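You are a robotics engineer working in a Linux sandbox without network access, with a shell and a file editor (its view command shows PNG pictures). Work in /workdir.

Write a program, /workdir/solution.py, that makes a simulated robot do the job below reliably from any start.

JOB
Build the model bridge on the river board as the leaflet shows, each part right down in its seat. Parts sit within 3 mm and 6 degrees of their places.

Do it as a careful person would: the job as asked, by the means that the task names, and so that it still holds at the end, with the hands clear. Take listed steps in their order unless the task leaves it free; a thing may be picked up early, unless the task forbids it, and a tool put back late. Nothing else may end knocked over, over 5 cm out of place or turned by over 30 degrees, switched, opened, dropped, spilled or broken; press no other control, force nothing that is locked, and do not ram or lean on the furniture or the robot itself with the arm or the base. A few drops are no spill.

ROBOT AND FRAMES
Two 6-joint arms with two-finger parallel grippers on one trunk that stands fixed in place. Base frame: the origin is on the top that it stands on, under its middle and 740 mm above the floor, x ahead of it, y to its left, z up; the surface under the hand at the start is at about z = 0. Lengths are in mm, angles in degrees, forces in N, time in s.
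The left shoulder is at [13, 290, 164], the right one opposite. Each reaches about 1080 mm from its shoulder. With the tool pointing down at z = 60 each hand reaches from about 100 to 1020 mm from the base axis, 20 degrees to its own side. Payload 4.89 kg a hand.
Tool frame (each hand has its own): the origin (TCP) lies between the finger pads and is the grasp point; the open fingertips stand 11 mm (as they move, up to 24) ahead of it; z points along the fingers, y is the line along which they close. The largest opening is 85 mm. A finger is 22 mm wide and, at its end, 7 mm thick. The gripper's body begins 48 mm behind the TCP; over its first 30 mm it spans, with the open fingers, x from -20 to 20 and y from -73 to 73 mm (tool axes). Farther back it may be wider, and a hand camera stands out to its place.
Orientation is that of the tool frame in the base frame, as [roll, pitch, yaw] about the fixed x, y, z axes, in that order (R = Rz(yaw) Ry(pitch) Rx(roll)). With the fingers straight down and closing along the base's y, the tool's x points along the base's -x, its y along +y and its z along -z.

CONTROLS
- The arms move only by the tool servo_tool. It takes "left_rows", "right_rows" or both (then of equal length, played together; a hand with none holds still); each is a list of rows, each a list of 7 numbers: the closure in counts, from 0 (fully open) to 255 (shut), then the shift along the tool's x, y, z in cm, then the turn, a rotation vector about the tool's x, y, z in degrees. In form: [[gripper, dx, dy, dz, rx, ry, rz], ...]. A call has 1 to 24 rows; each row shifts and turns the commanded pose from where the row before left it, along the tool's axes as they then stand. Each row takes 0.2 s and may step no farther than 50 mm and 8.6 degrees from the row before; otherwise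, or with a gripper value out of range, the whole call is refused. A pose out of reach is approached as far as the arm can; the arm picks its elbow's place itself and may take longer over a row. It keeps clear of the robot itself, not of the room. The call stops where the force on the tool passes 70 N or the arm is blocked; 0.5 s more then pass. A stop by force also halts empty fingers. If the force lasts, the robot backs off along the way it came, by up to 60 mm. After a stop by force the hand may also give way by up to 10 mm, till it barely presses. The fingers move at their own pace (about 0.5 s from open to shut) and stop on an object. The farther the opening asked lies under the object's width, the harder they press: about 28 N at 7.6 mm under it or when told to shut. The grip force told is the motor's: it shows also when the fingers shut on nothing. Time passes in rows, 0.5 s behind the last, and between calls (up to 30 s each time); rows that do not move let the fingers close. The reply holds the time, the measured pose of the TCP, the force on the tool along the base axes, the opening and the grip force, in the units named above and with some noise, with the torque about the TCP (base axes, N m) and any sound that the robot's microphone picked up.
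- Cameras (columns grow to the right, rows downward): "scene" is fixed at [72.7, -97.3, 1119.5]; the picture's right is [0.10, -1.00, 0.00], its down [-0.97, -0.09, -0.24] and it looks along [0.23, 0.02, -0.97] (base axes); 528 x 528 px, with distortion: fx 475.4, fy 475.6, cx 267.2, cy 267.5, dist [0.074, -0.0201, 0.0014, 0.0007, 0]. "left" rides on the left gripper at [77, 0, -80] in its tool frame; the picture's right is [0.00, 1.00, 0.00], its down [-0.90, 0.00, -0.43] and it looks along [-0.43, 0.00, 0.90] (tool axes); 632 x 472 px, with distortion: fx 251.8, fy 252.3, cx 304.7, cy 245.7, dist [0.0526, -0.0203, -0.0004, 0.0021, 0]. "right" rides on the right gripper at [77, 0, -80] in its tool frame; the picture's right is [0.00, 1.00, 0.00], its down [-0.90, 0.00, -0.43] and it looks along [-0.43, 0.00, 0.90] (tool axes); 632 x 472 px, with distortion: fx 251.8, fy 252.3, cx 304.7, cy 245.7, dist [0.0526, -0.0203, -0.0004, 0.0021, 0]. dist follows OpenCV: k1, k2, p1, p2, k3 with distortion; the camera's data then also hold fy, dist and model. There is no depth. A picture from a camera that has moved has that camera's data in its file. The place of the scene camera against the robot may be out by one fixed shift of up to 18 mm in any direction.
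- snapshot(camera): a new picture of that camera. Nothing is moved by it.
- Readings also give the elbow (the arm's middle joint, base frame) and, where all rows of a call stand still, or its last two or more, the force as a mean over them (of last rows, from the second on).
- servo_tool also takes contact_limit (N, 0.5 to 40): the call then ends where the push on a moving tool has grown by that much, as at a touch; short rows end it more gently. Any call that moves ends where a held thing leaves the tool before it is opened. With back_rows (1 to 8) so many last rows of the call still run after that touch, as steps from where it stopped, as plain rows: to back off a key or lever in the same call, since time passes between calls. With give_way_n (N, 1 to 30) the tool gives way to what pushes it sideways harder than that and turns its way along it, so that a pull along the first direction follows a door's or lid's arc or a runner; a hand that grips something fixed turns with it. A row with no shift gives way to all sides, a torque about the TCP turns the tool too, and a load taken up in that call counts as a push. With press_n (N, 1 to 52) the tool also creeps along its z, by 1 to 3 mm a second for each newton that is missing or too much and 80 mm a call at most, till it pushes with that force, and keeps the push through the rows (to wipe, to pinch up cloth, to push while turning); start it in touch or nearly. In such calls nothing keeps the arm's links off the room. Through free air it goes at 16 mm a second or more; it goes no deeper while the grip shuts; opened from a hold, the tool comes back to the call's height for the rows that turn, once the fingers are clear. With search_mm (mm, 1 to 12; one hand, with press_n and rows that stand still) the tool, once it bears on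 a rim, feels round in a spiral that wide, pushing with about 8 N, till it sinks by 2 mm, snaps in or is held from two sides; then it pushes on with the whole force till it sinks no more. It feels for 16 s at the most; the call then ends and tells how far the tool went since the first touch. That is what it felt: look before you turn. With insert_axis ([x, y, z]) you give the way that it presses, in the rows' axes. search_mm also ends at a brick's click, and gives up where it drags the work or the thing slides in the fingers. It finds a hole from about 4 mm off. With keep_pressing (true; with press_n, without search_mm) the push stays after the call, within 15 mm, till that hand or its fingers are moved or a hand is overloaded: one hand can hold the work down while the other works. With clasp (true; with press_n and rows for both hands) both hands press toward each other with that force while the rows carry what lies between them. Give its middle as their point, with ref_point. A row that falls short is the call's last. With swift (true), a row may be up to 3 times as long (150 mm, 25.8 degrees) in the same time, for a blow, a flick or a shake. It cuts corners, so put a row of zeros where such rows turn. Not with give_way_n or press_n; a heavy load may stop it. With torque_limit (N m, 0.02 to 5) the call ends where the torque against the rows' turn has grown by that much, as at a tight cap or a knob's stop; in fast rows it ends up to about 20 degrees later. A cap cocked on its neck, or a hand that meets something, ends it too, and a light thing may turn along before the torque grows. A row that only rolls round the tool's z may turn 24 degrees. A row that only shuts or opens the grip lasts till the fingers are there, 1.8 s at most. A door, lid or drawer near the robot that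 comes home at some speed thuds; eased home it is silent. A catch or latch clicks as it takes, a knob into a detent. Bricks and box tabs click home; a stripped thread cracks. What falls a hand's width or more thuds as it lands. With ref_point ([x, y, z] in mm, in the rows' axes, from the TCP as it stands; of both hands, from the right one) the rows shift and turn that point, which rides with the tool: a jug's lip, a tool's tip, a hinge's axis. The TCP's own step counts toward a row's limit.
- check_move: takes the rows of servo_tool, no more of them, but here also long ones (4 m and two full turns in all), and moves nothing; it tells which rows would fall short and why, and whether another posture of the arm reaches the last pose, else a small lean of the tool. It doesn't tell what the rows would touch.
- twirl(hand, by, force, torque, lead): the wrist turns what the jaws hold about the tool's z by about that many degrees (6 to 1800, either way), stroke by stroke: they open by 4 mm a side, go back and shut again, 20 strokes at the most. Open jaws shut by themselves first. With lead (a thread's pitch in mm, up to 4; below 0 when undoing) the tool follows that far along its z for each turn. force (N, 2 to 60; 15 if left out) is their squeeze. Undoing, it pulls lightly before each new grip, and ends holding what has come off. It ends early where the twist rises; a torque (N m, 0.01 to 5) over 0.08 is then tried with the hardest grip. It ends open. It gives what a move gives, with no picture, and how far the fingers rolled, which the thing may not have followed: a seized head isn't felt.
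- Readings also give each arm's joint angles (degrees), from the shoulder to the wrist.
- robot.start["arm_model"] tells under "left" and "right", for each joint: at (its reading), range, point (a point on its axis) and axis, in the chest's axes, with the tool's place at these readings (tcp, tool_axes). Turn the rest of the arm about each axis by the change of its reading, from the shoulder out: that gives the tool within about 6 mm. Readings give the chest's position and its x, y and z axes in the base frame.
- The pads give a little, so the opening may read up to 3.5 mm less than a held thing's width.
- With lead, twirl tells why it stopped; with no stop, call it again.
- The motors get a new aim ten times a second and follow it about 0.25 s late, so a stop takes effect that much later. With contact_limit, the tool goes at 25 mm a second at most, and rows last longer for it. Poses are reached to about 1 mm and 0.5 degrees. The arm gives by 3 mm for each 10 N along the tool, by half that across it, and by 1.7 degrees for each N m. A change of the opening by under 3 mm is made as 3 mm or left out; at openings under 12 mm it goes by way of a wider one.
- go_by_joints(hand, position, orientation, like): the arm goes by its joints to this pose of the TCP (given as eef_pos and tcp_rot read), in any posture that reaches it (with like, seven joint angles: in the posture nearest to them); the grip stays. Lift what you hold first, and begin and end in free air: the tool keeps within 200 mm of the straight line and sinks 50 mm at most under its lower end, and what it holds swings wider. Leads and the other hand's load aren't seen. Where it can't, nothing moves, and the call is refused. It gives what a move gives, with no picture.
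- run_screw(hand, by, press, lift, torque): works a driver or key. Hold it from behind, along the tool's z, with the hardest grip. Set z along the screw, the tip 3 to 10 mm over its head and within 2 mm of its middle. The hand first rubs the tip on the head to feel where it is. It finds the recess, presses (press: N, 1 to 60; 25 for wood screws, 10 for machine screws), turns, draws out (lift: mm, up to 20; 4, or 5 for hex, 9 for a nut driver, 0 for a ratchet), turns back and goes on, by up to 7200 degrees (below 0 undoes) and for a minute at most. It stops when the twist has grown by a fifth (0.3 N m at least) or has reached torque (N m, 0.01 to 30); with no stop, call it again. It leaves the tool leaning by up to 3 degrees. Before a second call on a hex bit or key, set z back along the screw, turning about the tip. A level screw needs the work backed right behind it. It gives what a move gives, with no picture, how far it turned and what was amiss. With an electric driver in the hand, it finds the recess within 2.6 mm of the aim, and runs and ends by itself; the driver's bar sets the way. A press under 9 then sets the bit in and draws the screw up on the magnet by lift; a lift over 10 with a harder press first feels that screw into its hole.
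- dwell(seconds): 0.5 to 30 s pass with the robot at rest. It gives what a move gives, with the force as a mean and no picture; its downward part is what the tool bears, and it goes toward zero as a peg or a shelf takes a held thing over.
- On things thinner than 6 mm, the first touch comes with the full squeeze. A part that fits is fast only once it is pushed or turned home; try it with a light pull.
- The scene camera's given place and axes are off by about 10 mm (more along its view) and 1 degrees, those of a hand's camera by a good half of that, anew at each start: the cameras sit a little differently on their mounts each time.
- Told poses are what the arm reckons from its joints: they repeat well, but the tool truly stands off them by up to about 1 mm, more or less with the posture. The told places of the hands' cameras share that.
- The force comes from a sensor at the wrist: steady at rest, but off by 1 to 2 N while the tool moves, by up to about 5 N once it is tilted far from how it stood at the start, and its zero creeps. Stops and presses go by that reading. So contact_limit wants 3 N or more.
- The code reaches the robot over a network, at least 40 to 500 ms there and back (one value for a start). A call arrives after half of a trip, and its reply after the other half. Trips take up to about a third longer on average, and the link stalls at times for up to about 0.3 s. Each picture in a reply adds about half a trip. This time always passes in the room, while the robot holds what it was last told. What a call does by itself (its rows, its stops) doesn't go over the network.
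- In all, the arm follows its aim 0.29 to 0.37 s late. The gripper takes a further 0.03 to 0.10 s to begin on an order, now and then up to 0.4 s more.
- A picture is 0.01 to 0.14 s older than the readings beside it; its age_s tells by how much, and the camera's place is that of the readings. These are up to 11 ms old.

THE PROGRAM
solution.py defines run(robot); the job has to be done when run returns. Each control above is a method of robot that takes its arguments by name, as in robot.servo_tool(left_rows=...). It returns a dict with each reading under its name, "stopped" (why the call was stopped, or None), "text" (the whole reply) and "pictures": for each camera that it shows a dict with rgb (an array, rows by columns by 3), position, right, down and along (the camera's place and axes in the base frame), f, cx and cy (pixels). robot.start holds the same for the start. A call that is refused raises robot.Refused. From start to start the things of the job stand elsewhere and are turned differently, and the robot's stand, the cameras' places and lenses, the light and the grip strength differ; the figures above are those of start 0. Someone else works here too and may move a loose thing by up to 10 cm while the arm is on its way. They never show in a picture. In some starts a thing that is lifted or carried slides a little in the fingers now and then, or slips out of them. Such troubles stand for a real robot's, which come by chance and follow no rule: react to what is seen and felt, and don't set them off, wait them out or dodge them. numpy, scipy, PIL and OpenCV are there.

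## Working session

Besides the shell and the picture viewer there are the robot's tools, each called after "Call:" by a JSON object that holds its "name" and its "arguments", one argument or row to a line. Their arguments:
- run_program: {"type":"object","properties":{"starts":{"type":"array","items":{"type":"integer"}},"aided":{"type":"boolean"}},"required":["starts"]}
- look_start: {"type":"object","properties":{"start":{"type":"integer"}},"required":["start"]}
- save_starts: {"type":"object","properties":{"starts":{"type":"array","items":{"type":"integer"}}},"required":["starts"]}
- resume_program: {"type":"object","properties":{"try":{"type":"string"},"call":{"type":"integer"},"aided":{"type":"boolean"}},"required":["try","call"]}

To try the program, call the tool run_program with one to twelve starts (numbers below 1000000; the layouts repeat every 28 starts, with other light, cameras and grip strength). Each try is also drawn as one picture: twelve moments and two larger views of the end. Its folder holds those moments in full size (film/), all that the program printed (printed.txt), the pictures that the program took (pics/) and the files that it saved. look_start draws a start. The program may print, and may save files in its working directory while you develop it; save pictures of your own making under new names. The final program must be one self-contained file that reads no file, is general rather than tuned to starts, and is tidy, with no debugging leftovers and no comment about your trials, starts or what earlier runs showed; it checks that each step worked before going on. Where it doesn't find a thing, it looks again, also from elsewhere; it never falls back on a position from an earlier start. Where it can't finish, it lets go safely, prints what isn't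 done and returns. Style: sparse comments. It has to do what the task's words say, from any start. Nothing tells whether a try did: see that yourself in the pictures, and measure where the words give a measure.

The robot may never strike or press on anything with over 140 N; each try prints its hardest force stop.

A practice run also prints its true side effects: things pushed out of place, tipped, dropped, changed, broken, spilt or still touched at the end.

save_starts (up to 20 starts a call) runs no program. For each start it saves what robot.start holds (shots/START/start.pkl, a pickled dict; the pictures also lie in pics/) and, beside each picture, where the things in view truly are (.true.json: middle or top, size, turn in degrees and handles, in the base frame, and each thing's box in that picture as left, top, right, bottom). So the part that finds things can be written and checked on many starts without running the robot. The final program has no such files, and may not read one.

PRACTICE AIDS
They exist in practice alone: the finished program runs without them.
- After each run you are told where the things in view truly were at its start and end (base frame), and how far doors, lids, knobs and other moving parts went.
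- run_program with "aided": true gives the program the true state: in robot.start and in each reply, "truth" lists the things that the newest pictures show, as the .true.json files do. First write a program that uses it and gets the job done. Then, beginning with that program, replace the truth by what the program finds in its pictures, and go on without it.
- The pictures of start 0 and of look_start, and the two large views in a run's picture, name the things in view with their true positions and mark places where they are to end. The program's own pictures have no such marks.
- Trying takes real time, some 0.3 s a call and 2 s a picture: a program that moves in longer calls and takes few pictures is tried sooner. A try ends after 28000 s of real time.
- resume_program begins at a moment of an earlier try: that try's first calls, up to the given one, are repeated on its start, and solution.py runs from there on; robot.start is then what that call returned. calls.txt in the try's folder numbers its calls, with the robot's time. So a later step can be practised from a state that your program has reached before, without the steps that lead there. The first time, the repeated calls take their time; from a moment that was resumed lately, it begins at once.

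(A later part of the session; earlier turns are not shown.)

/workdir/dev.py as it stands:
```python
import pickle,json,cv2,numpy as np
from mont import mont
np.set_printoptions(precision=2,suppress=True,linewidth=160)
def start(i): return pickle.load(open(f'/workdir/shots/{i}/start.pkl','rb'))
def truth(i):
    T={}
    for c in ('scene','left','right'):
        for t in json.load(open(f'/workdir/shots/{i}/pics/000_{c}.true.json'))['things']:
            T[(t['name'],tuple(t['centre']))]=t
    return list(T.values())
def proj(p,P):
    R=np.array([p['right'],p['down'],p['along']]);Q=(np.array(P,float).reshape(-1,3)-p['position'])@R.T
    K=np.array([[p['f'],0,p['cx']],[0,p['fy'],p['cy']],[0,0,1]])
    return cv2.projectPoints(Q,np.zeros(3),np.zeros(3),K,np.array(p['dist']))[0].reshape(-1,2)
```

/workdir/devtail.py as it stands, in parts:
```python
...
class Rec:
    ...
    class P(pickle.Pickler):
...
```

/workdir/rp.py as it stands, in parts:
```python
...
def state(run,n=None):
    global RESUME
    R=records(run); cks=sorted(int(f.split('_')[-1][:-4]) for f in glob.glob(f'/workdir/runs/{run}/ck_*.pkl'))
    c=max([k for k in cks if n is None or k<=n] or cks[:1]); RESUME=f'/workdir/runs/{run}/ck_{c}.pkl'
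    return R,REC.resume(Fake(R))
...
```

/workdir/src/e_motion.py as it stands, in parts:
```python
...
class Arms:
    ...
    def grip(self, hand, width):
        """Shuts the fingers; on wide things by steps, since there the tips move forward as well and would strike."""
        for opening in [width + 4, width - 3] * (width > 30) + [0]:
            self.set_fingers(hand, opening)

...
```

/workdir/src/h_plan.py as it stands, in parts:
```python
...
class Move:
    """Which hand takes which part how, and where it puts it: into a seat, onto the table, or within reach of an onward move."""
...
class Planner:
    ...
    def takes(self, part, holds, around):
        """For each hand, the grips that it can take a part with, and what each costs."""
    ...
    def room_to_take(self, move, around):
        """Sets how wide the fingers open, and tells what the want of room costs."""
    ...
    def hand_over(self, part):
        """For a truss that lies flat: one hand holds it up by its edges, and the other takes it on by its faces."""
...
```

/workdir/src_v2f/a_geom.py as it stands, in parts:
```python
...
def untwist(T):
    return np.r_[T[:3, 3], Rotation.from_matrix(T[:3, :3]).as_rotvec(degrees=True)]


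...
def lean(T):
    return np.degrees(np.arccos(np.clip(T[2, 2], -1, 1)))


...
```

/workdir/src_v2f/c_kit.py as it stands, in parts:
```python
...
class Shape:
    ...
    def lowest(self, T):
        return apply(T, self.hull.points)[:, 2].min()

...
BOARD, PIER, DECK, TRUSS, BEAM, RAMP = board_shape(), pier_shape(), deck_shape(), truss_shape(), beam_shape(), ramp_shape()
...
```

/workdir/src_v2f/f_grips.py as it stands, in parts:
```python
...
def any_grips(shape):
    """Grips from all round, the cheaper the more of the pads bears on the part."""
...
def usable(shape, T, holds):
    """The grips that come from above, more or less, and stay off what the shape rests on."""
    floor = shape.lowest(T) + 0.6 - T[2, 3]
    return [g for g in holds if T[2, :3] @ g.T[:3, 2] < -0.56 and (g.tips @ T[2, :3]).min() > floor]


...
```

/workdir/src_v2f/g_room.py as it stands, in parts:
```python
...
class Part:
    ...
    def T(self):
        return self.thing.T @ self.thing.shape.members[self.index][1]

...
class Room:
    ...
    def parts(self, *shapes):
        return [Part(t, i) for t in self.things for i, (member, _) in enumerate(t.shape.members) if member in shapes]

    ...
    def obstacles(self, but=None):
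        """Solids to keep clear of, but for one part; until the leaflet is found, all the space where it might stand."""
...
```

```bash
cd /workdir && cat src/f_grips.py src/g_room.py
```

```text
# ---------------------------------------------------------------- grips

# Holds for seating a part: heading of the hand, width, height of the fingertips, places along the pads, cost.
HOLDS = {PIER: [(90, 24, 12, (0,), 0), (0, 56, 12, (0,), 2)],
         DECK: [(0, 58, 2.5, (0, 20, -20, 40, -40), 0)],
         TRUSS: [(0, 6, 44, (0, 21, -21, 40, -40), 0)],
         BEAM: [(90, 10, 4, (0,), 0)],
         RAMP: [(0, 44, 11.5, (14, 26, 38), 0)]}
# Holds from any side: a turn that takes y to the closing line, the width, and points midway between the pads.
ANY_HOLDS = {PIER: [(pose(yaw=90), 24, [(0, y, 17) for y in (0, 14, -14)]), (pose(), 56, [(0, 0, 17)])],
             DECK: [(pose(), 58, [(x, 0, 7) for x in (0, 40, -40, 75, -75)])],
             TRUSS: [(pose(roll=90), 72, [(x, 0, 36) for x in (21, -21, 45, -45)]),
                     (pose(), 6, [(0, 0, 54), (40, 0, 54), (-40, 0, 54), (0, 0, 14), (55, 0, 14), (-55, 0, 14)])],
             BEAM: [(pose(yaw=90), 10, [(0, y, 11) for y in (0, 16, -16)]), (pose(), 62, [(0, 0, 10)]), (pose(roll=90), 20, [(0, 0, 10)])],
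             RAMP: [(pose(), 44, [(14, 0, 16), (36, 0, 22), (-14, 0, 11), (-40, 0, 7)]), (pose(roll=90, pitch=-10), 39, [(20, 0, 17.6)])]}
# How a part can be laid on the table, upright first and then by how far it is from that.
LIES = {PIER: [pose(), pose(pitch=90), pose(pitch=-90), pose(roll=90), pose(roll=-90)],
        DECK: [pose(), pose(pitch=90), pose(pitch=-90), pose(roll=180)],
        TRUSS: [pose(), pose(roll=90), pose(roll=-90)],
        BEAM: [pose(), pose(pitch=90), pose(pitch=-90)],
        RAMP: [pose(), pose(pitch=90), pose(roll=90), pose(roll=-90)]}


class Grip:
    """A way to hold a shape: the tool's pose in the shape's frame, and the width between the pads."""

    def __init__(self, T, width, cost):
        self.T, self.width, self.cost = T, width, cost
        self.tips = apply(T, box_points((-11, 11), (-width / 2 - 7, width / 2 + 7), (fingertip(width),)))


@functools.cache
def grips(shape):
    found = []
    for yaw, width, low, places, cost in HOLDS[shape]:
        for place, flip, tilt in itertools.product(places, (0, 180), (0, 10, -10, 20, -20, 30, -30, 40, -40)):
            z = low + 10 * np.cos(np.radians(tilt)) + 11 * abs(np.sin(np.radians(tilt)))
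            T = pose(yaw=yaw) @ tool(place, 0, z, flip, tilt) @ pose(z=10 - fingertip(width))
            if clearance(T, hand_cloud(width + 6), shape.bodies) > 2:
                found.append(Grip(T, width, cost + (abs(place - places[0]) / 18) ** 1.5))
    return found


@functools.cache
def any_grips(shape):
    """Grips from all round, the cheaper the more of the pads bears on the part."""
    found = []
    for turn, width, points in ANY_HOLDS[shape]:
        pads = box_points((width / 2 - 1.5, 1.5 - width / 2), np.arange(-10, 11, 2), fingertip(width) - np.arange(0.75, 30, 1.5))[:, [1, 0, 2]]
        linkage = hand_cloud(width)[hand_cloud(width)[:, 2] < fingertip(width) - 40]
        offsets = [twist((aside, 0, depth - fingertip(width), 0, 0, 0)) for aside in (0, 4, -4, 8, -8) for depth in (9, 5, 2.2, 0, -2, -4.5)]
        for point, angle in itertools.product(points, range(0, 360, 15)):
            side = pose(*point) @ turn @ pose(pitch=angle)
            for T in side @ np.array(offsets):
                area = 3 * (shape.hull.distance(apply(T, pads)) < 0).reshape(2, -1).sum(1).min()
                if area > 45 and shape.hull.distance(apply(T, linkage)).min() > 1:
                    cost = 200 / area + np.linalg.norm(point - shape.middle) / 60
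                    found += [Grip(T, width, cost), Grip(T @ np.diag([-1, -1, 1, 1]), width, cost)]
    return found


def tightness(room, ample):
    return np.where(room > 1.5, 4 * np.maximum(1 - room / ample, 0) ** 2, np.inf)


def stance_costs(hand, tools, solids):
    """For each pose of the tool, how awkward it is for the arm to come down to it."""
    tilt, span = np.degrees(np.arccos(np.clip(-tools[:, 2, 2], -1, 1))), np.linalg.norm((tools[:, :3, 3] - SHOULDER[hand])[:, :2], axis=1)
    slack = np.min([Posture(hand, backed(tools, distance)).slack() for distance in (-2, 30, 60, 110)], 0)
    costs = tightness(slack, 20) + (tilt / 20) ** 2 + span / 700
    able = costs < np.inf
    costs[able] += tightness(link_clearance(Posture(hand, tools[able]), solids) - 14, 16)
    return costs


def usable(shape, T, holds):
    """The grips that come from above, more or less, and stay off what the shape rests on."""
    floor = shape.lowest(T) + 0.6 - T[2, 3]
    return [g for g in holds if T[2, :3] @ g.T[:3, 2] < -0.56 and (g.tips @ T[2, :3]).min() > floor]


def can_lay(shape, lie, grip):
    return bool(usable(shape, lie, [grip])) and apply(lie @ grip.T, hand_cloud(grip.width))[:, 2].min() > 0.5


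def righting_grips(shape, lie):
    """For each direction of the hand, the best grip by which a part that lies so can be laid down a better way."""
    better = [shape.laid(T, 0.0) for T in itertools.takewhile(lambda T: T[2, :3] @ lie[2, :3] < 0.9, LIES[shape])]
    holds = [grip for grip in usable(shape, lie, any_grips(shape)) if any(can_lay(shape, T, grip) for T in better)]
    return {tuple(grip.T[:3, :3].round(2).ravel()): grip for grip in sorted(holds, key=lambda grip: -grip.cost)}.values()


def descent_room(T, gap, solids):
    return clearance([backed(T, distance) for distance in (3, 12, 25, 45, 70)], hand_cloud(gap), solids)
# ---------------------------------------------------------------- knowing the room

CELLS = box_points(np.arange(-160, 681, 40), np.arange(-960, 961, 40), (0,))
SIGHT = 520.0


class Thing:
    """What stands and moves as one: a loose part, the holder with its trusses, the board with what is built.

    level: the height that it lies square on; with None it is propped up, and views are those that showed how."""

    def __init__(self, shape, T, level=0.0, views=()):
        self.shape, self.T, self.level, self.views = shape, T, level, list(views)

    def resting(self):
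        return self.shape.laid(self.T, self.level)


class Part:
    """One member of a thing."""

    def __init__(self, thing, index=0):
        self.thing, self.index, self.shape = thing, index, thing.shape.members[index][0]

    @property
    def T(self):
        return self.thing.T @ self.thing.shape.members[self.index][1]

    @property
    def middle(self):
        return apply(self.T, self.shape.middle)


class Clutter:
    """Coloured things that are no part of the kit, carved out of space by the views in which bare table shows."""
    STEP = np.array([12.0, 12.0, 24.0])
    points = np.array([[0.0, -960.0, 4.0], [696.0, 960.0, 148.0]])

    def __init__(self):
        self.voxels = np.stack(np.meshgrid(*map(np.arange, self.points[0], self.points[1] + 1, self.STEP), indexing="ij"), -1)
        self.suspect, self.empty = np.zeros((2, *self.voxels.shape[:3]), bool)
        self.empty[..., -2:] = True
        self.tinted = np.zeros(self.voxels.shape[:2], bool)
        self.gaps = np.full(self.empty.shape, 99.0)

    def carve(self, view, unexplained, screened, parts):
        """Colour next to a part may be just its glow on the table, so clutter needs a footing farther off."""
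        for body in parts:
            self.tinted |= body.distance(self.voxels[:, :, 0]) < 30
        foreign = ((np.linalg.norm(view.chroma, axis=2) > 0.17) & (view.light > -1.2) & unexplained).astype(np.uint8)
        foreign = cv2.dilate(cv2.morphologyEx(foreign, cv2.MORPH_OPEN, np.ones((5, 5))), np.ones((9, 9)))
        uv, depth = view.project(self.voxels)
        seen = (depth > 50) & (depth < 600) & (sample(view.free * ~screened, uv) > 0.99)
        hit = sample(foreign, uv) > 0
        self.suspect |= seen & hit
        self.empty |= seen & ~hit
        filled = self.suspect & ~self.empty
        filled &= ndimage.binary_dilation(ndimage.binary_opening(filled[..., 0] & ~self.tinted, np.ones((2, 2))), iterations=5)[..., None]
        self.gaps = ndimage.distance_transform_edt(~filled, self.STEP) - 8 if filled.any() else self.gaps * 0 + 99

    def distance(self, points):
        inside = np.clip(points, *self.points)
        gaps = ndimage.map_coordinates(self.gaps, np.moveaxis((inside - self.points[0]) / self.STEP, -1, 0), order=1, mode="nearest")
        return gaps + np.linalg.norm(points - inside, axis=-1)


def bodies(things):
    return [body for thing in things for body in moved(thing.shape.bodies, thing.T)]


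def solids(things):
    return [solid for thing in things for solid in moved(thing.shape.solids, thing.T)]


def outline(view, pieces):
    mask = np.zeros(view.free.shape, np.uint8)
    for piece in pieces:
        view.cover(mask, piece.points, 1)
    return cv2.dilate(mask, np.ones((7, 7))) > 0


def convincing(fit, support=0.46):
    """Edges and colours have to agree; glare may wash the colours out, and then the edges must be the clearer."""
    return (fit is not None and fit.seen > 0.6 and fit.colour > 0.1 and fit.support > support
            and fit.support + 0.5 * min(fit.colour, 0.65) > 0.68)


def rough_board_fit(view, guess, least):
    """The board's pose as a camera sees it that may sit well off its told place."""
    fit = Fit([view], BOARD, guess, (10, 10, 10, 1, 1, 3), search=(12, 12, 0, 0, 0, 2))
    fit = Fit([view], BOARD, fit.T, (10, 10, 10, 1, 1, 3), search=(4, 4, 14, 0, 0, 0))
    fit = Fit([view], BOARD, fit.T, (20, 20, 20, 3, 3, 3), search=(4, 4, 4, 0, 0, 0))
    return fit if fit.support > 0.6 and fit.count > least else None


def leaflet_fit(views, T):
    """A leaflet's pose: the white along its foot tells how far aside it stands, its edges tell the rest."""
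    offsets = np.arange(-380, 381, 4)
    strip = np.array([[(0.58 * z - 96, y, z) for z in range(4, 40, 6)] for y in offsets])
    for _ in range(2):
        paper, seen = 0.1, 0.25
        for view in views:
            uv, depth = view.project(apply(T, strip))
            free = sample(view.free, uv) * (depth > 50)
            paper, seen = paper + free * sample(view.likeness[COLOURS.index("paper")].astype(np.float32), uv), seen + free
        white = (paper / seen).max(1)
        aside = offsets[np.convolve(white, np.ones(105), "same").argmax()]
        fit = Fit(views, LEAFLET, T @ pose(y=aside), (10, 4, 1, 0.3, 0.3, 5), search=(16, 6, 0, 0, 0, 4))
        T, inside = fit.T, np.abs(offsets - aside) < 210
    fit.colour = white[inside].mean() - white[~inside].mean()
    return fit


def lookouts(hand, camera):
    """High poses of a hand that don't swing the shoulder out ahead, and which cells of the table each of them shows."""
    poses = np.array([tool(x, -SIDE[hand] * y, 325, yaw, tilt) for x, y, yaw, tilt in itertools.product(
        (0, 130, 260, 390), range(0, 781, 130), range(-120, 181, 60), (0, 20))])
    posture = Posture(hand, poses)
    good, shown = (posture.slack() > 10) & (-SIDE[hand] * posture.pan < 70), []
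    for T, a, b in zip(poses[good] @ camera, posture.a[good], posture.b[good]):
        x, y, z = apply(inv(T), CELLS).T
        seen = (np.abs(x) < 1.05 * z) & (y > -0.85 * z) & (y < np.maximum(0.15 * z, np.abs(x) - 0.3 * z))
        seen &= np.sqrt(x * x + y * y + z * z) < SIGHT
        gaps = segment_gap(T[:3, 3], CELLS[seen, None], np.r_[a[:5], MAST[0]], np.r_[b[:5], MAST[1]])
        seen[seen] = (gaps > np.r_[LINK_RADII[:5], MAST[2]] + 20).all(1)
        shown.append(seen)
    return poses[good], np.array(shown, np.float32)


class Room:
    """What is known to stand where."""

    def __init__(self):
        self.site, self.built, self.things, self.rack = None, [], [], RACK
        self.clutter, self.ground = Clutter(), []

    def everything(self):
        return self.things + [self.site] * (self.site is not None)

    def others(self, thing):
        return [t for t in self.everything() if t is not thing]

    def leaflets(self):
        return [t for t in self.things if t.shape is LEAFLET]

    def parts(self, *shapes):
        return [Part(t, i) for t in self.things for i, (member, _) in enumerate(t.shape.members) if member in shapes]

    def open_seats(self, shape):
        return [seat for seat in SEATS[shape] if not any(seat is T for _, T in self.built)]

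    def step(self):
        """The shape of the leaflet's first step that is not done yet."""
        return next((shape for shape in SEATS if self.open_seats(shape)), None)

    def missing(self, *shapes):
        return any(len(self.parts(shape)) < len(self.open_seats(shape)) for shape in shapes)

    def back(self):
        """Where the wall behind the leaflet begins, if that has been found."""
        return min((t.T[0, 3] + 115 for t in self.leaflets() if abs(t.T[1, 3] - self.site.T[1, 3]) < 350), default=None)

    def obstacles(self, but=None):
        """Solids to keep clear of, but for one part; until the leaflet is found, all the space where it might stand."""
        x, back = self.site.T[0, 3] if self.site else 0.0, self.back()
        walls = [(back, 2000)] if back else [(max(570, x + 330), 2000), (max(350, x + 130), 270)]
        found = [TABLE] + [block((near, 2000), (-2000, 2000), (0, height), "any") for near, height in walls]
        for thing in self.everything():
            for i, (member, T) in enumerate(thing.shape.members):
                if not but or (thing, i) != (but.thing, but.index):
                    found += moved(member.bodies, thing.T @ T)
        return found

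    def add(self, thing):
        self.things.append(thing)
        self.ground += list(apply(thing.T, thing.shape.hull.points))

    def remove(self, part):
        self.things.remove(part.thing)
        rest = [member for i, member in enumerate(part.thing.shape.members) if i != part.index]
        if rest:
            self.rack = joined("rack", rest)
            self.add(Thing(self.rack, part.thing.T))

    def set_built(self, built):
        self.built, self.site.shape = built, joined("bridge", [(BOARD, pose())] + built, 360)


class Scout:
    """Looks round with the hand cameras and keeps the knowledge of the room up to date."""

    def __init__(self, robot, room, arms):
        self.robot, self.room, self.arms = robot, room, arms
        self.told = {h: inv(arms.measured(h)) @ told_place(robot.start["pictures"][h]) for h in HANDS}
        self.mounts, self.tints = {h: np.eye(4) for h in HANDS}, {h: [] for h in HANDS}
        self.lookouts = {h: lookouts(h, self.told[h]) for h in HANDS}
        self.looks, self.sightings, self.recent = np.zeros(len(CELLS)), [], []

    def hands(self):
        """The hands of which it is known how their cameras sit."""
        return [h for h in HANDS if sum(sighting[0] == h for sighting in self.sightings) >= 3]

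    def look(self, hand):
        picture = self.robot.snapshot(camera=hand)["pictures"][hand]
        T, links = self.arms.measured(hand), list(zip(*MAST))
        for h in HANDS:
            posture = Posture(h, self.arms.measured(h))
            links += list(zip(posture.a[0], posture.b[0], LINK_RADII))[:5 if h == hand else None]
        gripper = [Solid(apply(T, piece)) for piece in gripper_pieces(self.arms.gap(hand))]
        view = View(picture, T @ self.told[hand], self.mounts[hand], self.tints[hand], gripper, links)
        view.hand, view.tool = hand, T
        REC.view(view)  # dev
        return view

    def survey_look(self, hand):
        view = self.look(hand)
        self.recent = self.recent[-13:] + [view]
        uv, depth = view.project(CELLS)
        rays = CELLS - view.T[:3, 3]
        clear = cast(view.T[:3, 3], rays, bodies(t for t in self.room.everything() if t.shape.size[2] > 60))[0] > 0.97
        inside = sample(cv2.erode(view.free, np.ones((41, 41)), borderValue=0), uv) > 0.99
        self.looks += inside & clear & (depth > 0) & (np.linalg.norm(rays, axis=1) < SIGHT)
        return view

    def look_further(self, focus, width):
        """Takes a picture from where most can be seen of what has been seen least."""
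        want = np.exp(-(np.linalg.norm(CELLS[:, :2] - focus[:2], axis=1) / width) ** 2) * 0.3 ** self.looks
        want[CELLS[:, 0] > (self.room.back() or 570)] = 0
        options = []
        for hand in HANDS:
            poses, shown = self.lookouts[hand]
            way = np.linalg.norm(poses[:, :3] - self.arms.aim[hand][:3], axis=1) @ [100, 100, 0, 1]
            options += [(cells @ want / (1 + d / 1500), hand, T, cells) for d, T, cells in zip(way, poses, shown)]
        obstacles = self.room.obstacles()
        options = (o for o in sorted(options, key=lambda o: -o[0]) if descent_room(o[2], 85, obstacles) > 20)
        for _, hand, T, cells in itertools.islice(options, 12):
            self.looks += 0.5 * cells
            if self.arms.travel(hand, T):
                trace("lookout", hand, T[:3, 3], heading(T) + 180)  # dev
                return self.survey_look(hand)
        raise Setback("there is no way to a place to look from")

    def look_at(self, hand, places, z, yaw):
        """A picture of one of these places from about this height and heading, if the hand can get there."""
        obstacles = self.room.obstacles()
        poses = (pose(*place[:2], z, yaw + turn) @ tool(77 - (z + 80) * np.tan(np.radians(10 + tilt)), 0, 0, 0, tilt)
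                 for turn, place, tilt in itertools.product((0, 25, -25), places, (0, 15)))
        poses = (T for T in poses if Posture(hand, T).slack()[0] > 8 and descent_room(T, 85, obstacles) > 20)
        if any(self.arms.travel(hand, T) for T in itertools.islice(poses, 3)):
            return self.survey_look(hand)

    def looks_round(self, place, heights):
        """Pictures of a place from several sides, with the nearer hand first."""
        hands = sorted(self.hands(), key=lambda h: np.linalg.norm(place - SHOULDER[h]))
        for z, hand, turn in itertools.product(heights, hands, (0, 70, -70, 130, -130)):
            x, y, _ = place - SHOULDER[hand]
            view = self.look_at(hand, [place], z, np.degrees(np.arctan2(y, x)) + turn)
            if view:
                yield view

    def sight_board(self, view):
        """Adds a view of the bare board to those that tell how the cameras sit."""
        room = self.room
        fit = room.site and rough_board_fit(view, room.site.T, 130)
        if not fit:
            seeds = template(BOARD).seeds(view, view.free > 0)[:3]
            fits = (rough_board_fit(view, T, 190) for seed in seeds for T in template(BOARD).guesses([view], seed))
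            fit = next(filter(None, fits), None)
            if not fit:
                trace("no board")  # dev
                return False
            self.sightings, room.site = [], Thing(BOARD, fit.T)
        self.sightings.append((view.hand, view.told, inv(view.T) @ fit.T, fit.covariance))
        mounts, room.site.T = calibrate(self.sightings, room.site.resting())
        self.mounts.update(mounts)
        for v in self.recent:
            v.T = v.told @ self.mounts[v.hand]
        trace("board", view.hand, fit.count, fit.support, room.site.T[:2, 3], heading(room.site.T), untwist(mounts[view.hand]))  # dev
        return True

    def study_board(self, hand):
        """Looks at the board from several heights and sides."""
        good = 0
        for z, yaw in ((280, 0), (200, 90), (135, 0), (135, -60), (200, -90), (160, 45), (240, -45)):
            board = self.room.site.T
            places = apply(board, box_points((0, 70, -70, 140, -140), (0,), (0,)))
            view = good < 4 and self.look_at(hand, places, z, wrap(heading(board) + 90, 180) + SIDE[hand] * yaw)
            good += bool(view and self.sight_board(view))

    def unexplained(self, view, colour=None):
        """The part of a view that shows no known thing, or none of this colour."""
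        known = self.room.everything()
        pieces = [s for s in solids(known) if s.colour in (colour, "any")] + bodies(self.room.leaflets()) if colour else bodies(known)
        return ~outline(view, pieces) & (view.free > 0)

    def backdrop(self, thing=None):
        return solids(t for t in self.room.others(thing) if t.shape is not LEAFLET)

    def find_leaflets(self, view):
        for seed in template(LEAFLET).seeds(view, self.unexplained(view))[:3]:
            if not any(np.linalg.norm(seed[:2] - t.T[:2, 3]) < 230 for t in self.room.leaflets()):
                views = [v for v in self.recent if sample(v.free, v.project(seed[None])[0])[0] > 0.5][-5:] or [view]
                guesses = template(LEAFLET).guesses(views, seed, np.arange(-15, 16, 5.0))
                fit = strongest(leaflet_fit(self.recent, T) for T in guesses) if guesses else None
                if fit: trace("leaflet", fit.T[:2, 3], fit.support, fit.colour, 0.0)  # dev
                if fit and fit.support > 0.45 and fit.colour > 0.35 and fit.T[0, 3] < 720:
                    self.room.things.append(Thing(LEAFLET, fit.T))

    def in_plain_sight(self, view, thing):
        points = apply(thing.T, (thing.shape.hull.points + thing.shape.middle) / 2)
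        uv, depth = view.project(points)
        rays = points - view.T[:3, 3]
        hidden = cast(view.T[:3, 3], rays, bodies(self.room.others(thing)))[0] < 1
        return ((sample(view.free, uv) > 0.5) & (depth > 30) & ~hidden).mean() > 0.7 and np.linalg.norm(rays[0]) < SIGHT

    def confirm(self, view, thing):
        """Measures a thing's place anew; tells whether it is still about there."""
        shape = thing.shape
        fit = template(shape).refit(thing.views + [view], thing.T, self.backdrop(thing), thing.level)
        there = convincing(template(shape).judged([view], fit), 0.35)
        if not there and thing.level == 0 and lean(thing.T) < 10:
            trace("doubt", shape.name, fit.support, fit.colour, fit.seen, fit.count)  # dev
            fit = template(shape).find([view], thing.T[:3, 3])
            there = convincing(fit)
        if there:
            trace("confirm", shape.name, fit.support, fit.colour, fit.seen, fit.count, untwist(inv(thing.T) @ fit.T))  # dev
            thing.T = fit.T
        return there

    def locate(self, view, part):
        """Measures a part's place anew, or drops it if it is gone; a truss may have been pushed along its slot."""
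        room, thing, members = self.room, part.thing, list(part.thing.shape.members)
        if not self.confirm(view, thing):
            room.things.remove(thing)
        elif len(members) > 1:
            around = self.backdrop(thing) + moved(joined("rest", members[:part.index] + members[part.index + 1:]).solids, thing.T)
            fit = strongest(Fit([view], TRUSS, T, (6, 0.7, 0.5, 0.7, 0.3, 0.4), around, (6, 0, 0, 0, 0, 0)) for T in TRUSS.slides(part.T, 0.36))
            trace(" slot", fit.support, fit.count, untwist(inv(part.T) @ fit.T))  # dev
            if fit.support < 0.5:
                room.remove(part)
            elif TRUSS.apart(fit.T, part.T) > 3:
                members[part.index] = TRUSS, inv(thing.T) @ fit.T
                thing.shape = room.rack = joined("rack", members)

    def digest(self, view, but=None):
        """Drops the things that a view shows to be gone, and adds the upright ones that are new in it, but for one shape."""
        room = self.room
        for thing in list(room.things):
            if thing.shape is not LEAFLET and self.in_plain_sight(view, thing):
                colour = template(thing.shape).agreement([view], thing.T)[0]
                if colour < 0.3 and not self.confirm(view, thing) and colour < 0.15:
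                    trace("gone", thing.shape.name, thing.T[:2, 3], colour)  # dev
                    room.things.remove(thing)
        racks = [room.rack] * (room.missing(TRUSS) and all(t.shape is not room.rack for t in room.things))
        for shape in racks + [shape for shape in (DECK, RAMP, BEAM, PIER) if room.open_seats(shape) and shape is not but]:
            for seed in template(shape).seeds(view, self.unexplained(view)):
                fit = template(shape).find([view], seed)
                if convincing(fit) and clearance(fit.T, np.r_[shape.cloud, [shape.middle]], room.obstacles()) > -3:
                    trace("found", shape.name, fit.T[:2, 3], heading(fit.T), fit.support, fit.colour, fit.seen)  # dev
                    room.add(Thing(shape, fit.T))

    def carve(self, view):
        room = self.room
        room.clutter.carve(view, self.unexplained(view), outline(view, bodies(room.leaflets())), bodies(room.parts(*SEATS)))

    def take_in(self, view):
        self.digest(view)
        self.carve(view)

    def explore(self):
        """Finds the board, learns from it how the cameras sit, and looks round for the parts."""
        room = self.room
        for hand in HANDS:
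            self.arms.rise(hand, 325)
        if not any(self.sight_board(self.look_further(np.array([220.0, 0.0]), 500)) for _ in range(12)):
            raise Setback("the river board was not found")
        for _ in range(4):
            self.find_leaflets(self.recent[-1])
            if room.back():
                break
            self.look_further(room.site.T[:3, 3] + [280, 0, 0], 200)
        for hand in HANDS:
            self.study_board(hand)
        if not self.hands():
            raise Setback("the river board was not seen well enough")
        room.things = []
        for action, view in itertools.product((self.find_leaflets, self.digest, self.carve), self.recent):
            action(view)
        for _ in range(10):
            if room.missing(*SEATS):
                view = self.look_further(room.site.T[:3, 3], 450)
                self.find_leaflets(view)
                self.take_in(view)

    def examine(self, shape, view, seed):
        """Looks closely at a patch of colour; if it is a part of this shape, whichever way up, that is added."""
        room, views = self.room, [view, *itertools.islice(self.looks_round(seed, (180, 250)), 3)]
        guesses = template(shape).tumbled_guesses(views, view.T[:3, 3], seed) + template(shape).guesses(views, seed)
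        guesses += [T for T in room.site.T @ np.array(room.open_seats(shape)) if np.linalg.norm((T[:3, 3] - seed)[:2]) < 120]
        fit = template(shape).find_tumbled(views, guesses, self.backdrop())
        if fit: trace("examined", shape.name, seed, len(views), fit.support, fit.colour, fit.seen, untwist(fit.T))  # dev
        if convincing(fit) and all(np.linalg.norm(apply(fit.T, shape.middle) - part.middle) > 12 for part in room.parts(shape)):
            room.add(Thing(shape, fit.T, fit.level, views[1:] if fit.level is None else ()))

    def hunt(self, shape, place):
        """Looks for missing parts of a shape, first closely round a place and then ever more widely."""
        self.looks[:], tried = 0, []
        wider = (self.look_further(place, width) for width in (150, 200, 300, 300, 450, 450, 450, 600))
        for view in itertools.chain(itertools.islice(self.looks_round(place, (260,)), 2), wider):
            self.digest(view, shape)
            colours = [COLOURS[template(shape).main]] + ["wood"] * (shape in (DECK, RAMP))
            seeds = [seed for colour in colours for seed in template(shape).seeds(view, self.unexplained(view, colour), colour)]
            seeds = (seed for seed in sorted(seeds, key=lambda seed: np.linalg.norm(seed - place))
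                     if all(np.linalg.norm(seed - old) > 35 for old in tried))
            for seed in itertools.islice(seeds, 2):
                if self.room.missing(shape):
                    tried.append(seed)
                    self.examine(shape, view, seed)
            if not self.room.missing(shape):
                return

    def find_board_again(self, hand):
        """Looks from higher up for the board, which has been moved."""
        site, load = self.room.site, self.arms.load[hand]
        self.arms.rise(hand, 300)
        view = self.look(hand)
        if load:
            view.hide(moved(load.shape.solids, view.tool @ load.T))
        fit = template(site.shape).find([view], site.T[:3, 3], heading(site.T) + np.arange(-45, 46, 5.0))
        if fit and fit.support > 0.5:
            site.T = fit.T
        return view
```

```bash
cd /workdir && sed -n 236,262p src/h_plan.py; sed -n 1,100p src/i_job.py; cat t_ho.py tr_drop.py rp.py
```

```text
    def rising(self, shapes):
        """The solids that the steps of these shapes have yet to add to the bridge."""
        return bodies(Thing(shape, self.room.site.T @ seat) for shape in shapes for seat in self.room.open_seats(shape))

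    def take_cost(self, part, around):
        holds = any_grips(part.shape) if lean(part.T) > 20 else grips(part.shape)
        moves = [Move(cost, hand, part, grip, None) for hand, fitting, costs in self.takes(part, holds, around)
                 for grip, cost in zip(fitting, costs)]
        return next((move.cost for move in ranked(moves, lambda move: self.room_to_take(move, around))), np.inf)

    def next_move(self, shape):
        """First what this step would put out of reach is fetched; then a part is seated, or it or its neighbours shifted."""
        room, order = self.room, list(SEATS)

        def shift(part):
            return self.shift(part, self.rising(order[:order.index(part.shape)]))

        for part in room.parts(*order[order.index(shape) + 1:]):
            around = room.obstacles(part)
            if self.take_cost(part, around + self.rising([shape])) > self.take_cost(part, around) + 4 and (move := shift(part)):
                return move
        own = room.parts(shape)
        near = [part for part in room.parts(*order) if part.shape not in (shape, TRUSS)
                and (part.thing.level != 0 or any(clearance(p.T, shape.cloud, bodies([part.thing])) < 35 for p in own))]
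        flat = [part for part in own if shape is TRUSS and lean(part.T) > 45]
        return self.direct(shape) or next(filter(None, itertools.chain(map(self.hand_over, flat), map(shift, own + near))), None)
# ---------------------------------------------------------------- building

# Sideways offsets (along the pads, across them) for one try at a seat after the other.
NUDGES = [(0, 0), (0, 0), (1.5, 0), (-1.5, 0), (0, 1.3), (0, -1.3)]
# Parts without a lead-in go in corner first: pitched and rolled by so much, and so far inside the seat's walls.
LEANS = {TRUSS: (0, 10, 1.5), RAMP: (4, 6, 2.2)}
# How far outward of its seat a part comes to rest on the rim.
RIMS = {PIER: (-30, 0), DECK: (0, 10), TRUSS: (0, -6), BEAM: (-10, 6), RAMP: (4, 6)}


class Builder:
    """Carries out the moves and checks what came of each."""

    def __init__(self, robot):
        self.room = Room()
        self.arms = Arms(robot, self.room)
        self.scout = Scout(robot, self.room, self.arms)
        self.planner = Planner(self.room, self.arms, self.scout)
        self.explored, self.shaken, self.lost = False, False, {}

    def reach(self, move):
        """Hovers over the part and measures its place from there; tells whether the move still holds."""
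        hand, arms, scout, part = move.hand, self.arms, self.scout, move.part
        hover = backed(move.pick(), HOVER)
        arms.set_fingers(hand, move.opening)
        if not (arms.make_way(OTHER[hand], move.course, polite=False) and arms.travel(hand, hover, then=[move.pick()])):
            raise Setback(f"the {hand} hand found no way to the {part.shape.name}")
        view = scout.look(hand)
        scout.locate(view, part)
        scout.take_in(view)
        if part.thing not in self.room.things:
            raise Setback(f"the {part.shape.name} is no longer where it was", (part.shape, part.middle))
        near = np.abs(untwist(inv(hover) @ backed(move.pick(), HOVER))).max() < 8
        return near and self.planner.room_to_take(move, self.room.obstacles(part)) < np.inf

    def take(self, move):
        """Grips the part and lifts it."""
        hand, arms, part, T = move.hand, self.arms, move.part, move.pick()
        arms.opening[hand] = move.opening
        arms.line(hand, backed(T, HOVER - 8))
        touched = arms.line(hand, T, step=6, still=2, contact_limit=8)
        # The pads centre the part and square it up; along them it stays where it stood.
        miss = untwist(inv(arms.measured(hand)) @ T)
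        if not touched:
            arms.grip(hand, move.grip.width)
        trace("took", touched, arms.gap(hand), miss, arms.force(hand))  # dev
        self.room.remove(part)
        if touched or abs(arms.gap(hand) - move.grip.width) > 3.6:
            self.let_go(hand, max(move.opening, arms.gap(hand) + 12))
            raise Setback(f"the {part.shape.name} was not gripped", (part.shape, part.middle))
        load = arms.load[hand] = Load(part.shape, move.grip, part.thing.level is not None)
        load.T = twist(miss * [1, 0, 1, 0, 1, 0]) @ load.T
        if arms.load[OTHER[hand]]:
            self.let_go(OTHER[hand], 85)
        if TRIAL: TRIAL(self, hand, "took")  # dev
        arms.play(hand, move.lifting(arms.aim[hand], load, self.room.obstacles()))

    def let_go(self, hand, opening):
        self.arms.set_fingers(hand, opening)
        self.arms.line(hand, backed(self.arms.aim[hand], HOVER), step=15, still=2)

    def carry(self, move):
        arms, hand, load = self.arms, move.hand, self.arms.load[move.hand]
        stops = move.stops(load, arms.aim[hand], self.room, self.room.obstacles())
        if not any(arms.travel(hand, stop, then=[move.target @ inv(load.T)]) for stop in stops):
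            raise Setback(f"no way was found to carry the {load.shape.name}")

    def pass_on(self, move):
        """Has the other hand take the held part and carry it on; gives that hand's move."""
        arms, onward = self.arms, move.onward
        onward.part.thing.T = arms.measured(move.hand) @ arms.load[move.hand].T
        trace("onward", onward.hand, onward.cost, untwist(onward.part.T), untwist(onward.grip.T), untwist(move.grip.T))  # dev
        self.room.things.append(onward.part.thing)
        arms.set_fingers(onward.hand, onward.opening)
        if not arms.travel(onward.hand, backed(onward.pick(), HOVER), then=[onward.pick()]):
            self.room.remove(onward.part)
            raise Setback(f"the {onward.hand} hand found no way to the other one")
        self.take(onward)
        self.carry(onward)
        return onward

    def lay_down(self, hand, force):
        """Lowers the held part until it rests on something, presses it flat and lets go of it."""
        arms, load = self.arms, self.arms.load[hand]
        arms.line(hand, raised(arms.aim[hand], -6 - load.shape.lowest(arms.aim[hand] @ load.T)), step=3, contact_limit=3.5)
        arms.press_home(hand, force)
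        T = arms.measured(hand) @ load.T
        flat = load.shape.laid(T, 0.0)
        trace("laid", load.shape.name, untwist(T), load.shape.lowest(T))  # dev
        if np.linalg.norm(apply(T - flat, load.shape.middle)) < 10:
            self.room.add(Thing(load.shape, flat))
        else:
            self.lost[load.shape] = T[:3, 3]
        self.let_go(hand, load.width + 12)

    def shed(self, hand):
        """Frees the hand by laying its part on the table; failing that, on whatever is under it."""
        arms, load, planner = self.arms, self.arms.load[hand], self.planner
        arms.rise(hand, arms.aim[hand][2, 3] + 40)
        part = Part(Thing(load.shape, arms.aim[hand] @ inv(load.grip.T)))
exec(open('/workdir/rp.py').read())
import sys
class OK(Fake):
    def check_move(s,**k): return {'text':''}
for run in sys.argv[1:]:
    tr=open(f'runs/{run}/trace.txt').read().split('\n'); n=int(next(l for l in tr if 'move truss' in l).split()[0][1:])
    R,b=state(run,n); room=b.room; part=room.parts(TRUSS)[0]; room.remove(part); rng=np.random.default_rng(1)
    spots=b.planner.spots(room.obstacles()); mid=(room.site.T[:3,3]+part.T[:3,3])/2; k=0
    for p in sorted(spots,key=lambda p:np.linalg.norm(p-mid))[:40]:
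        T=TRUSS.laid(pose(*p,rng.uniform(0,360),0,90)@pose(z=-36),0.0)
        if clearance(T,TRUSS.cloud,[s for s in room.obstacles() if s is not TABLE])<3: continue
        th=Thing(TRUSS,T); room.things.append(th); t=time.time(); tr0=trace; trace=lambda *a:None
        m=b.planner.hand_over(Part(th)); trace=tr0; room.things.remove(th)
        print(run,p[:2],round(heading(T)),'%.1fs'%(time.time()-t),m and (m.hand,m.grip.T[0,3].round(),m.target[:3,3].round(),round(heading(m.target)),round(m.onward.cost,1),m.onward.grip.T[0,3].round(),round(180-lean(m.onward.grip.T))))
        k+=1
        if k==3: break
DROP=dict(pier=0,deck=0,truss=2,beam=0,ramp=0)
def TRIAL(b,hand,when):
    arms=b.arms; load=arms.load[hand]
    if not hasattr(b,'left'): b.left=dict(DROP); b.rng=np.random.default_rng(int(abs(b.room.site.T[0,3])*1000)); b.last=None
    if b.left[load.shape.name]==0 or b.last==(len(b.room.built)): return
    b.left[load.shape.name]-=1; b.last=len(b.room.built); f=b.rng.uniform(0.1,1.0)
    def play(h,poses=(),still=0,**o):
        if h==hand and arms.load[h] and still==2 and len(poses)>2:
            del arms.play
            arms.play(h,list(poses)[:max(1,round(f*len(poses)))],still=1)
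            T=arms.measured(h)@load.T; arms.set_fingers(h,load.width+9); arms.play(h,still=3)
            raise Setback(f"the {load.shape.name} slipped (test, {f:.2f})",(load.shape,apply(T,load.shape.middle)))
        return Arms.play(arms,h,poses,still,**o)
    arms.play=play
exec(open('/workdir/load.py').read())
def records(run):
    out=[]
    with open(f'/workdir/runs/{run}/rec.pkl','rb') as f:
        while True:
            try: out.append(pickle.load(f))
            except EOFError: return out
import time
def trace(*a):
    print(' '.join(f'{x:.2f}' if isinstance(x,(float,np.floating)) else str(np.round(x,1)) if isinstance(x,np.ndarray) else str(x) for x in a))
class Fake:
    Refused=RuntimeError
    def __init__(s,R): s.R=R; s.start=R[0][2]; s.i=0
    def snapshot(s,camera): return s.R[s.i][2]
def state(run,n=None):
    global RESUME
    R=records(run); cks=sorted(int(f.split('_')[-1][:-4]) for f in glob.glob(f'/workdir/runs/{run}/ck_*.pkl'))
    c=max([k for k in cks if n is None or k<=n] or cks[:1]); RESUME=f'/workdir/runs/{run}/ck_{c}.pkl'
    return R,REC.resume(Fake(R))
def viewat(b,i):
    R=b.arms.robot.R; assert R[i][0]=='snapshot',[k for k in range(max(0,i-8),min(len(R),i+8)) if R[k][0]=='snapshot']
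    b.arms.robot.i=i; b.arms.reading=next(r[2] for r in R[i::-1] if r[0] in('servo_tool','start','dwell','go_by_joints'))
    return b.scout.look(R[i][1]['camera'])
def draw(v,fits=(),z=2,crop=False,mask=False,gain=1.25):
    im=np.clip(cv2.cvtColor(v.rgb,cv2.COLOR_RGB2BGR).astype(np.float32)*gain,0,255)
    if mask: im[...,0]+=60*(1-v.free)
    im=cv2.resize(np.clip(im,0,255).astype(np.uint8),None,fx=z,fy=z,interpolation=cv2.INTER_CUBIC); al=[]
    for f in fits:
        e=Edges(v,f.shape,f.T,getattr(f,'others',[]),5,getattr(f,'held',False)); pl,w=e.matches(np.zeros(7),0.7)
        for p,q in zip(e.uv,w/e.weight):
            c=(0,255,0) if q>0.5 else (0,255,255) if q>0.2 else (255,0,255)
            cv2.circle(im,tuple(np.round(((p+0.5)*z-0.5)*8).astype(int)),8,c,-1,cv2.LINE_AA,3)
        al.append(e.uv)
    if crop and sum(map(len,al)):
        al=np.vstack(al)*z; a=np.maximum(al.min(0)-30,0).astype(int); b=(al.max(0)+30).astype(int); im=im[a[1]:b[1],a[0]:b[0]]
    return im
```

```bash
cd /workdir && export OMP_NUM_THREADS=1 OPENBLAS_NUM_THREADS=1 && ls runs/035_start82/ck_* | tr '\n' ' '; cat load.py; cat > t_ho2.py <<'E'
exec(open('/workdir/rp.py').read())
R,b=state('035_start82',int(sys.argv[1]) if len(sys.argv)>1 else 253); room=b.room; P=b.planner
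for t in room.things: print(t.shape.name, np.round(untwist(t.T),0), t.level)
print('site',np.round(untwist(room.site.T)), len(room.built))
for part in room.parts(TRUSS):
    around=room.obstacles(part)
    print('lean',lean(part.T),'lowest',TRUSS.lowest(part.T))
    u=usable(TRUSS,part.T,any_grips(TRUSS)); print(len(any_grips(TRUSS)),len(u))
    tk=[Move(cost - abs(grip.T[0, 3]) / 20, hand, part, grip, part.T) for hand, fitting, costs in P.takes(part, any_grips(TRUSS), around) for grip, cost in zip(fitting, costs)]
    print(len(tk), sum(P.room_to_take(m,around)<np.inf for m in tk))
    print(P.hand_over(part))
E
sed -i '1i import sys' t_ho2.py; python t_ho2.py 260
```

```text
runs/035_start82/ck_0.pkl runs/035_start82/ck_118.pkl runs/035_start82/ck_134.pkl runs/035_start82/ck_153.pkl runs/035_start82/ck_171.pkl runs/035_start82/ck_183.pkl runs/035_start82/ck_223.pkl runs/035_start82/ck_235.pkl runs/035_start82/ck_267.pkl runs/035_start82/ck_281.pkl runs/035_start82/ck_295.pkl runs/035_start82/ck_309.pkl runs/035_start82/ck_323.pkl runs/035_start82/ck_33.pkl runs/035_start82/ck_337.pkl runs/035_start82/ck_351.pkl runs/035_start82/ck_365.pkl runs/035_start82/ck_379.pkl runs/035_start82/ck_393.pkl runs/035_start82/ck_407.pkl runs/035_start82/ck_421.pkl runs/035_start82/ck_435.pkl runs/035_start82/ck_449.pkl runs/035_start82/ck_463.pkl runs/035_start82/ck_477.pkl runs/035_start82/ck_491.pkl runs/035_start82/ck_505.pkl runs/035_start82/ck_519.pkl runs/035_start82/ck_533.pkl runs/035_start82/ck_547.pkl runs/035_start82/ck_55.pkl runs/035_start82/ck_75.pkl runs/035_start82/ck_99.pkl import glob
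for f in sorted(glob.glob('/workdir/src/*.py')): exec(compile(open(f).read(),f,'exec'))
exec(open('/workdir/devtail.py').read())
from dev import *
NAMES={'river board':BOARD,'bridge pier':PIER,'road deck':DECK,'bridge truss':TRUSS,'cross beam':BEAM,'road ramp':RAMP,'truss holder':HOLDER,'leaflet':LEAFLET}
def tpose(t): return pose(*t['centre'][:2],t['foot_top_z'][0],t['yaw']+(90 if t['name']=='leaflet' else 0))
leaflet [ 608. -383.    5.    0.    1.   -1.] 0.0
beam [ 403. -208.   -1.   -0.    0.   -3.] 0.0
beam [ 361. -321.    0.    0.    0.  -60.] 0.0
beam [ 362. -120.    0.    0.   -0.  -30.] 0.0
ramp [242. -79.   0.   0.  -0. 180.] 0.0
ramp [ 239.   -1.    0.   -0.   -0. -180.] 0.0
rack [ 389. -448.   -0.    0.   -0.   99.] 0.0
site [ 246. -381.    0.    0.    0.   91.] 4
```

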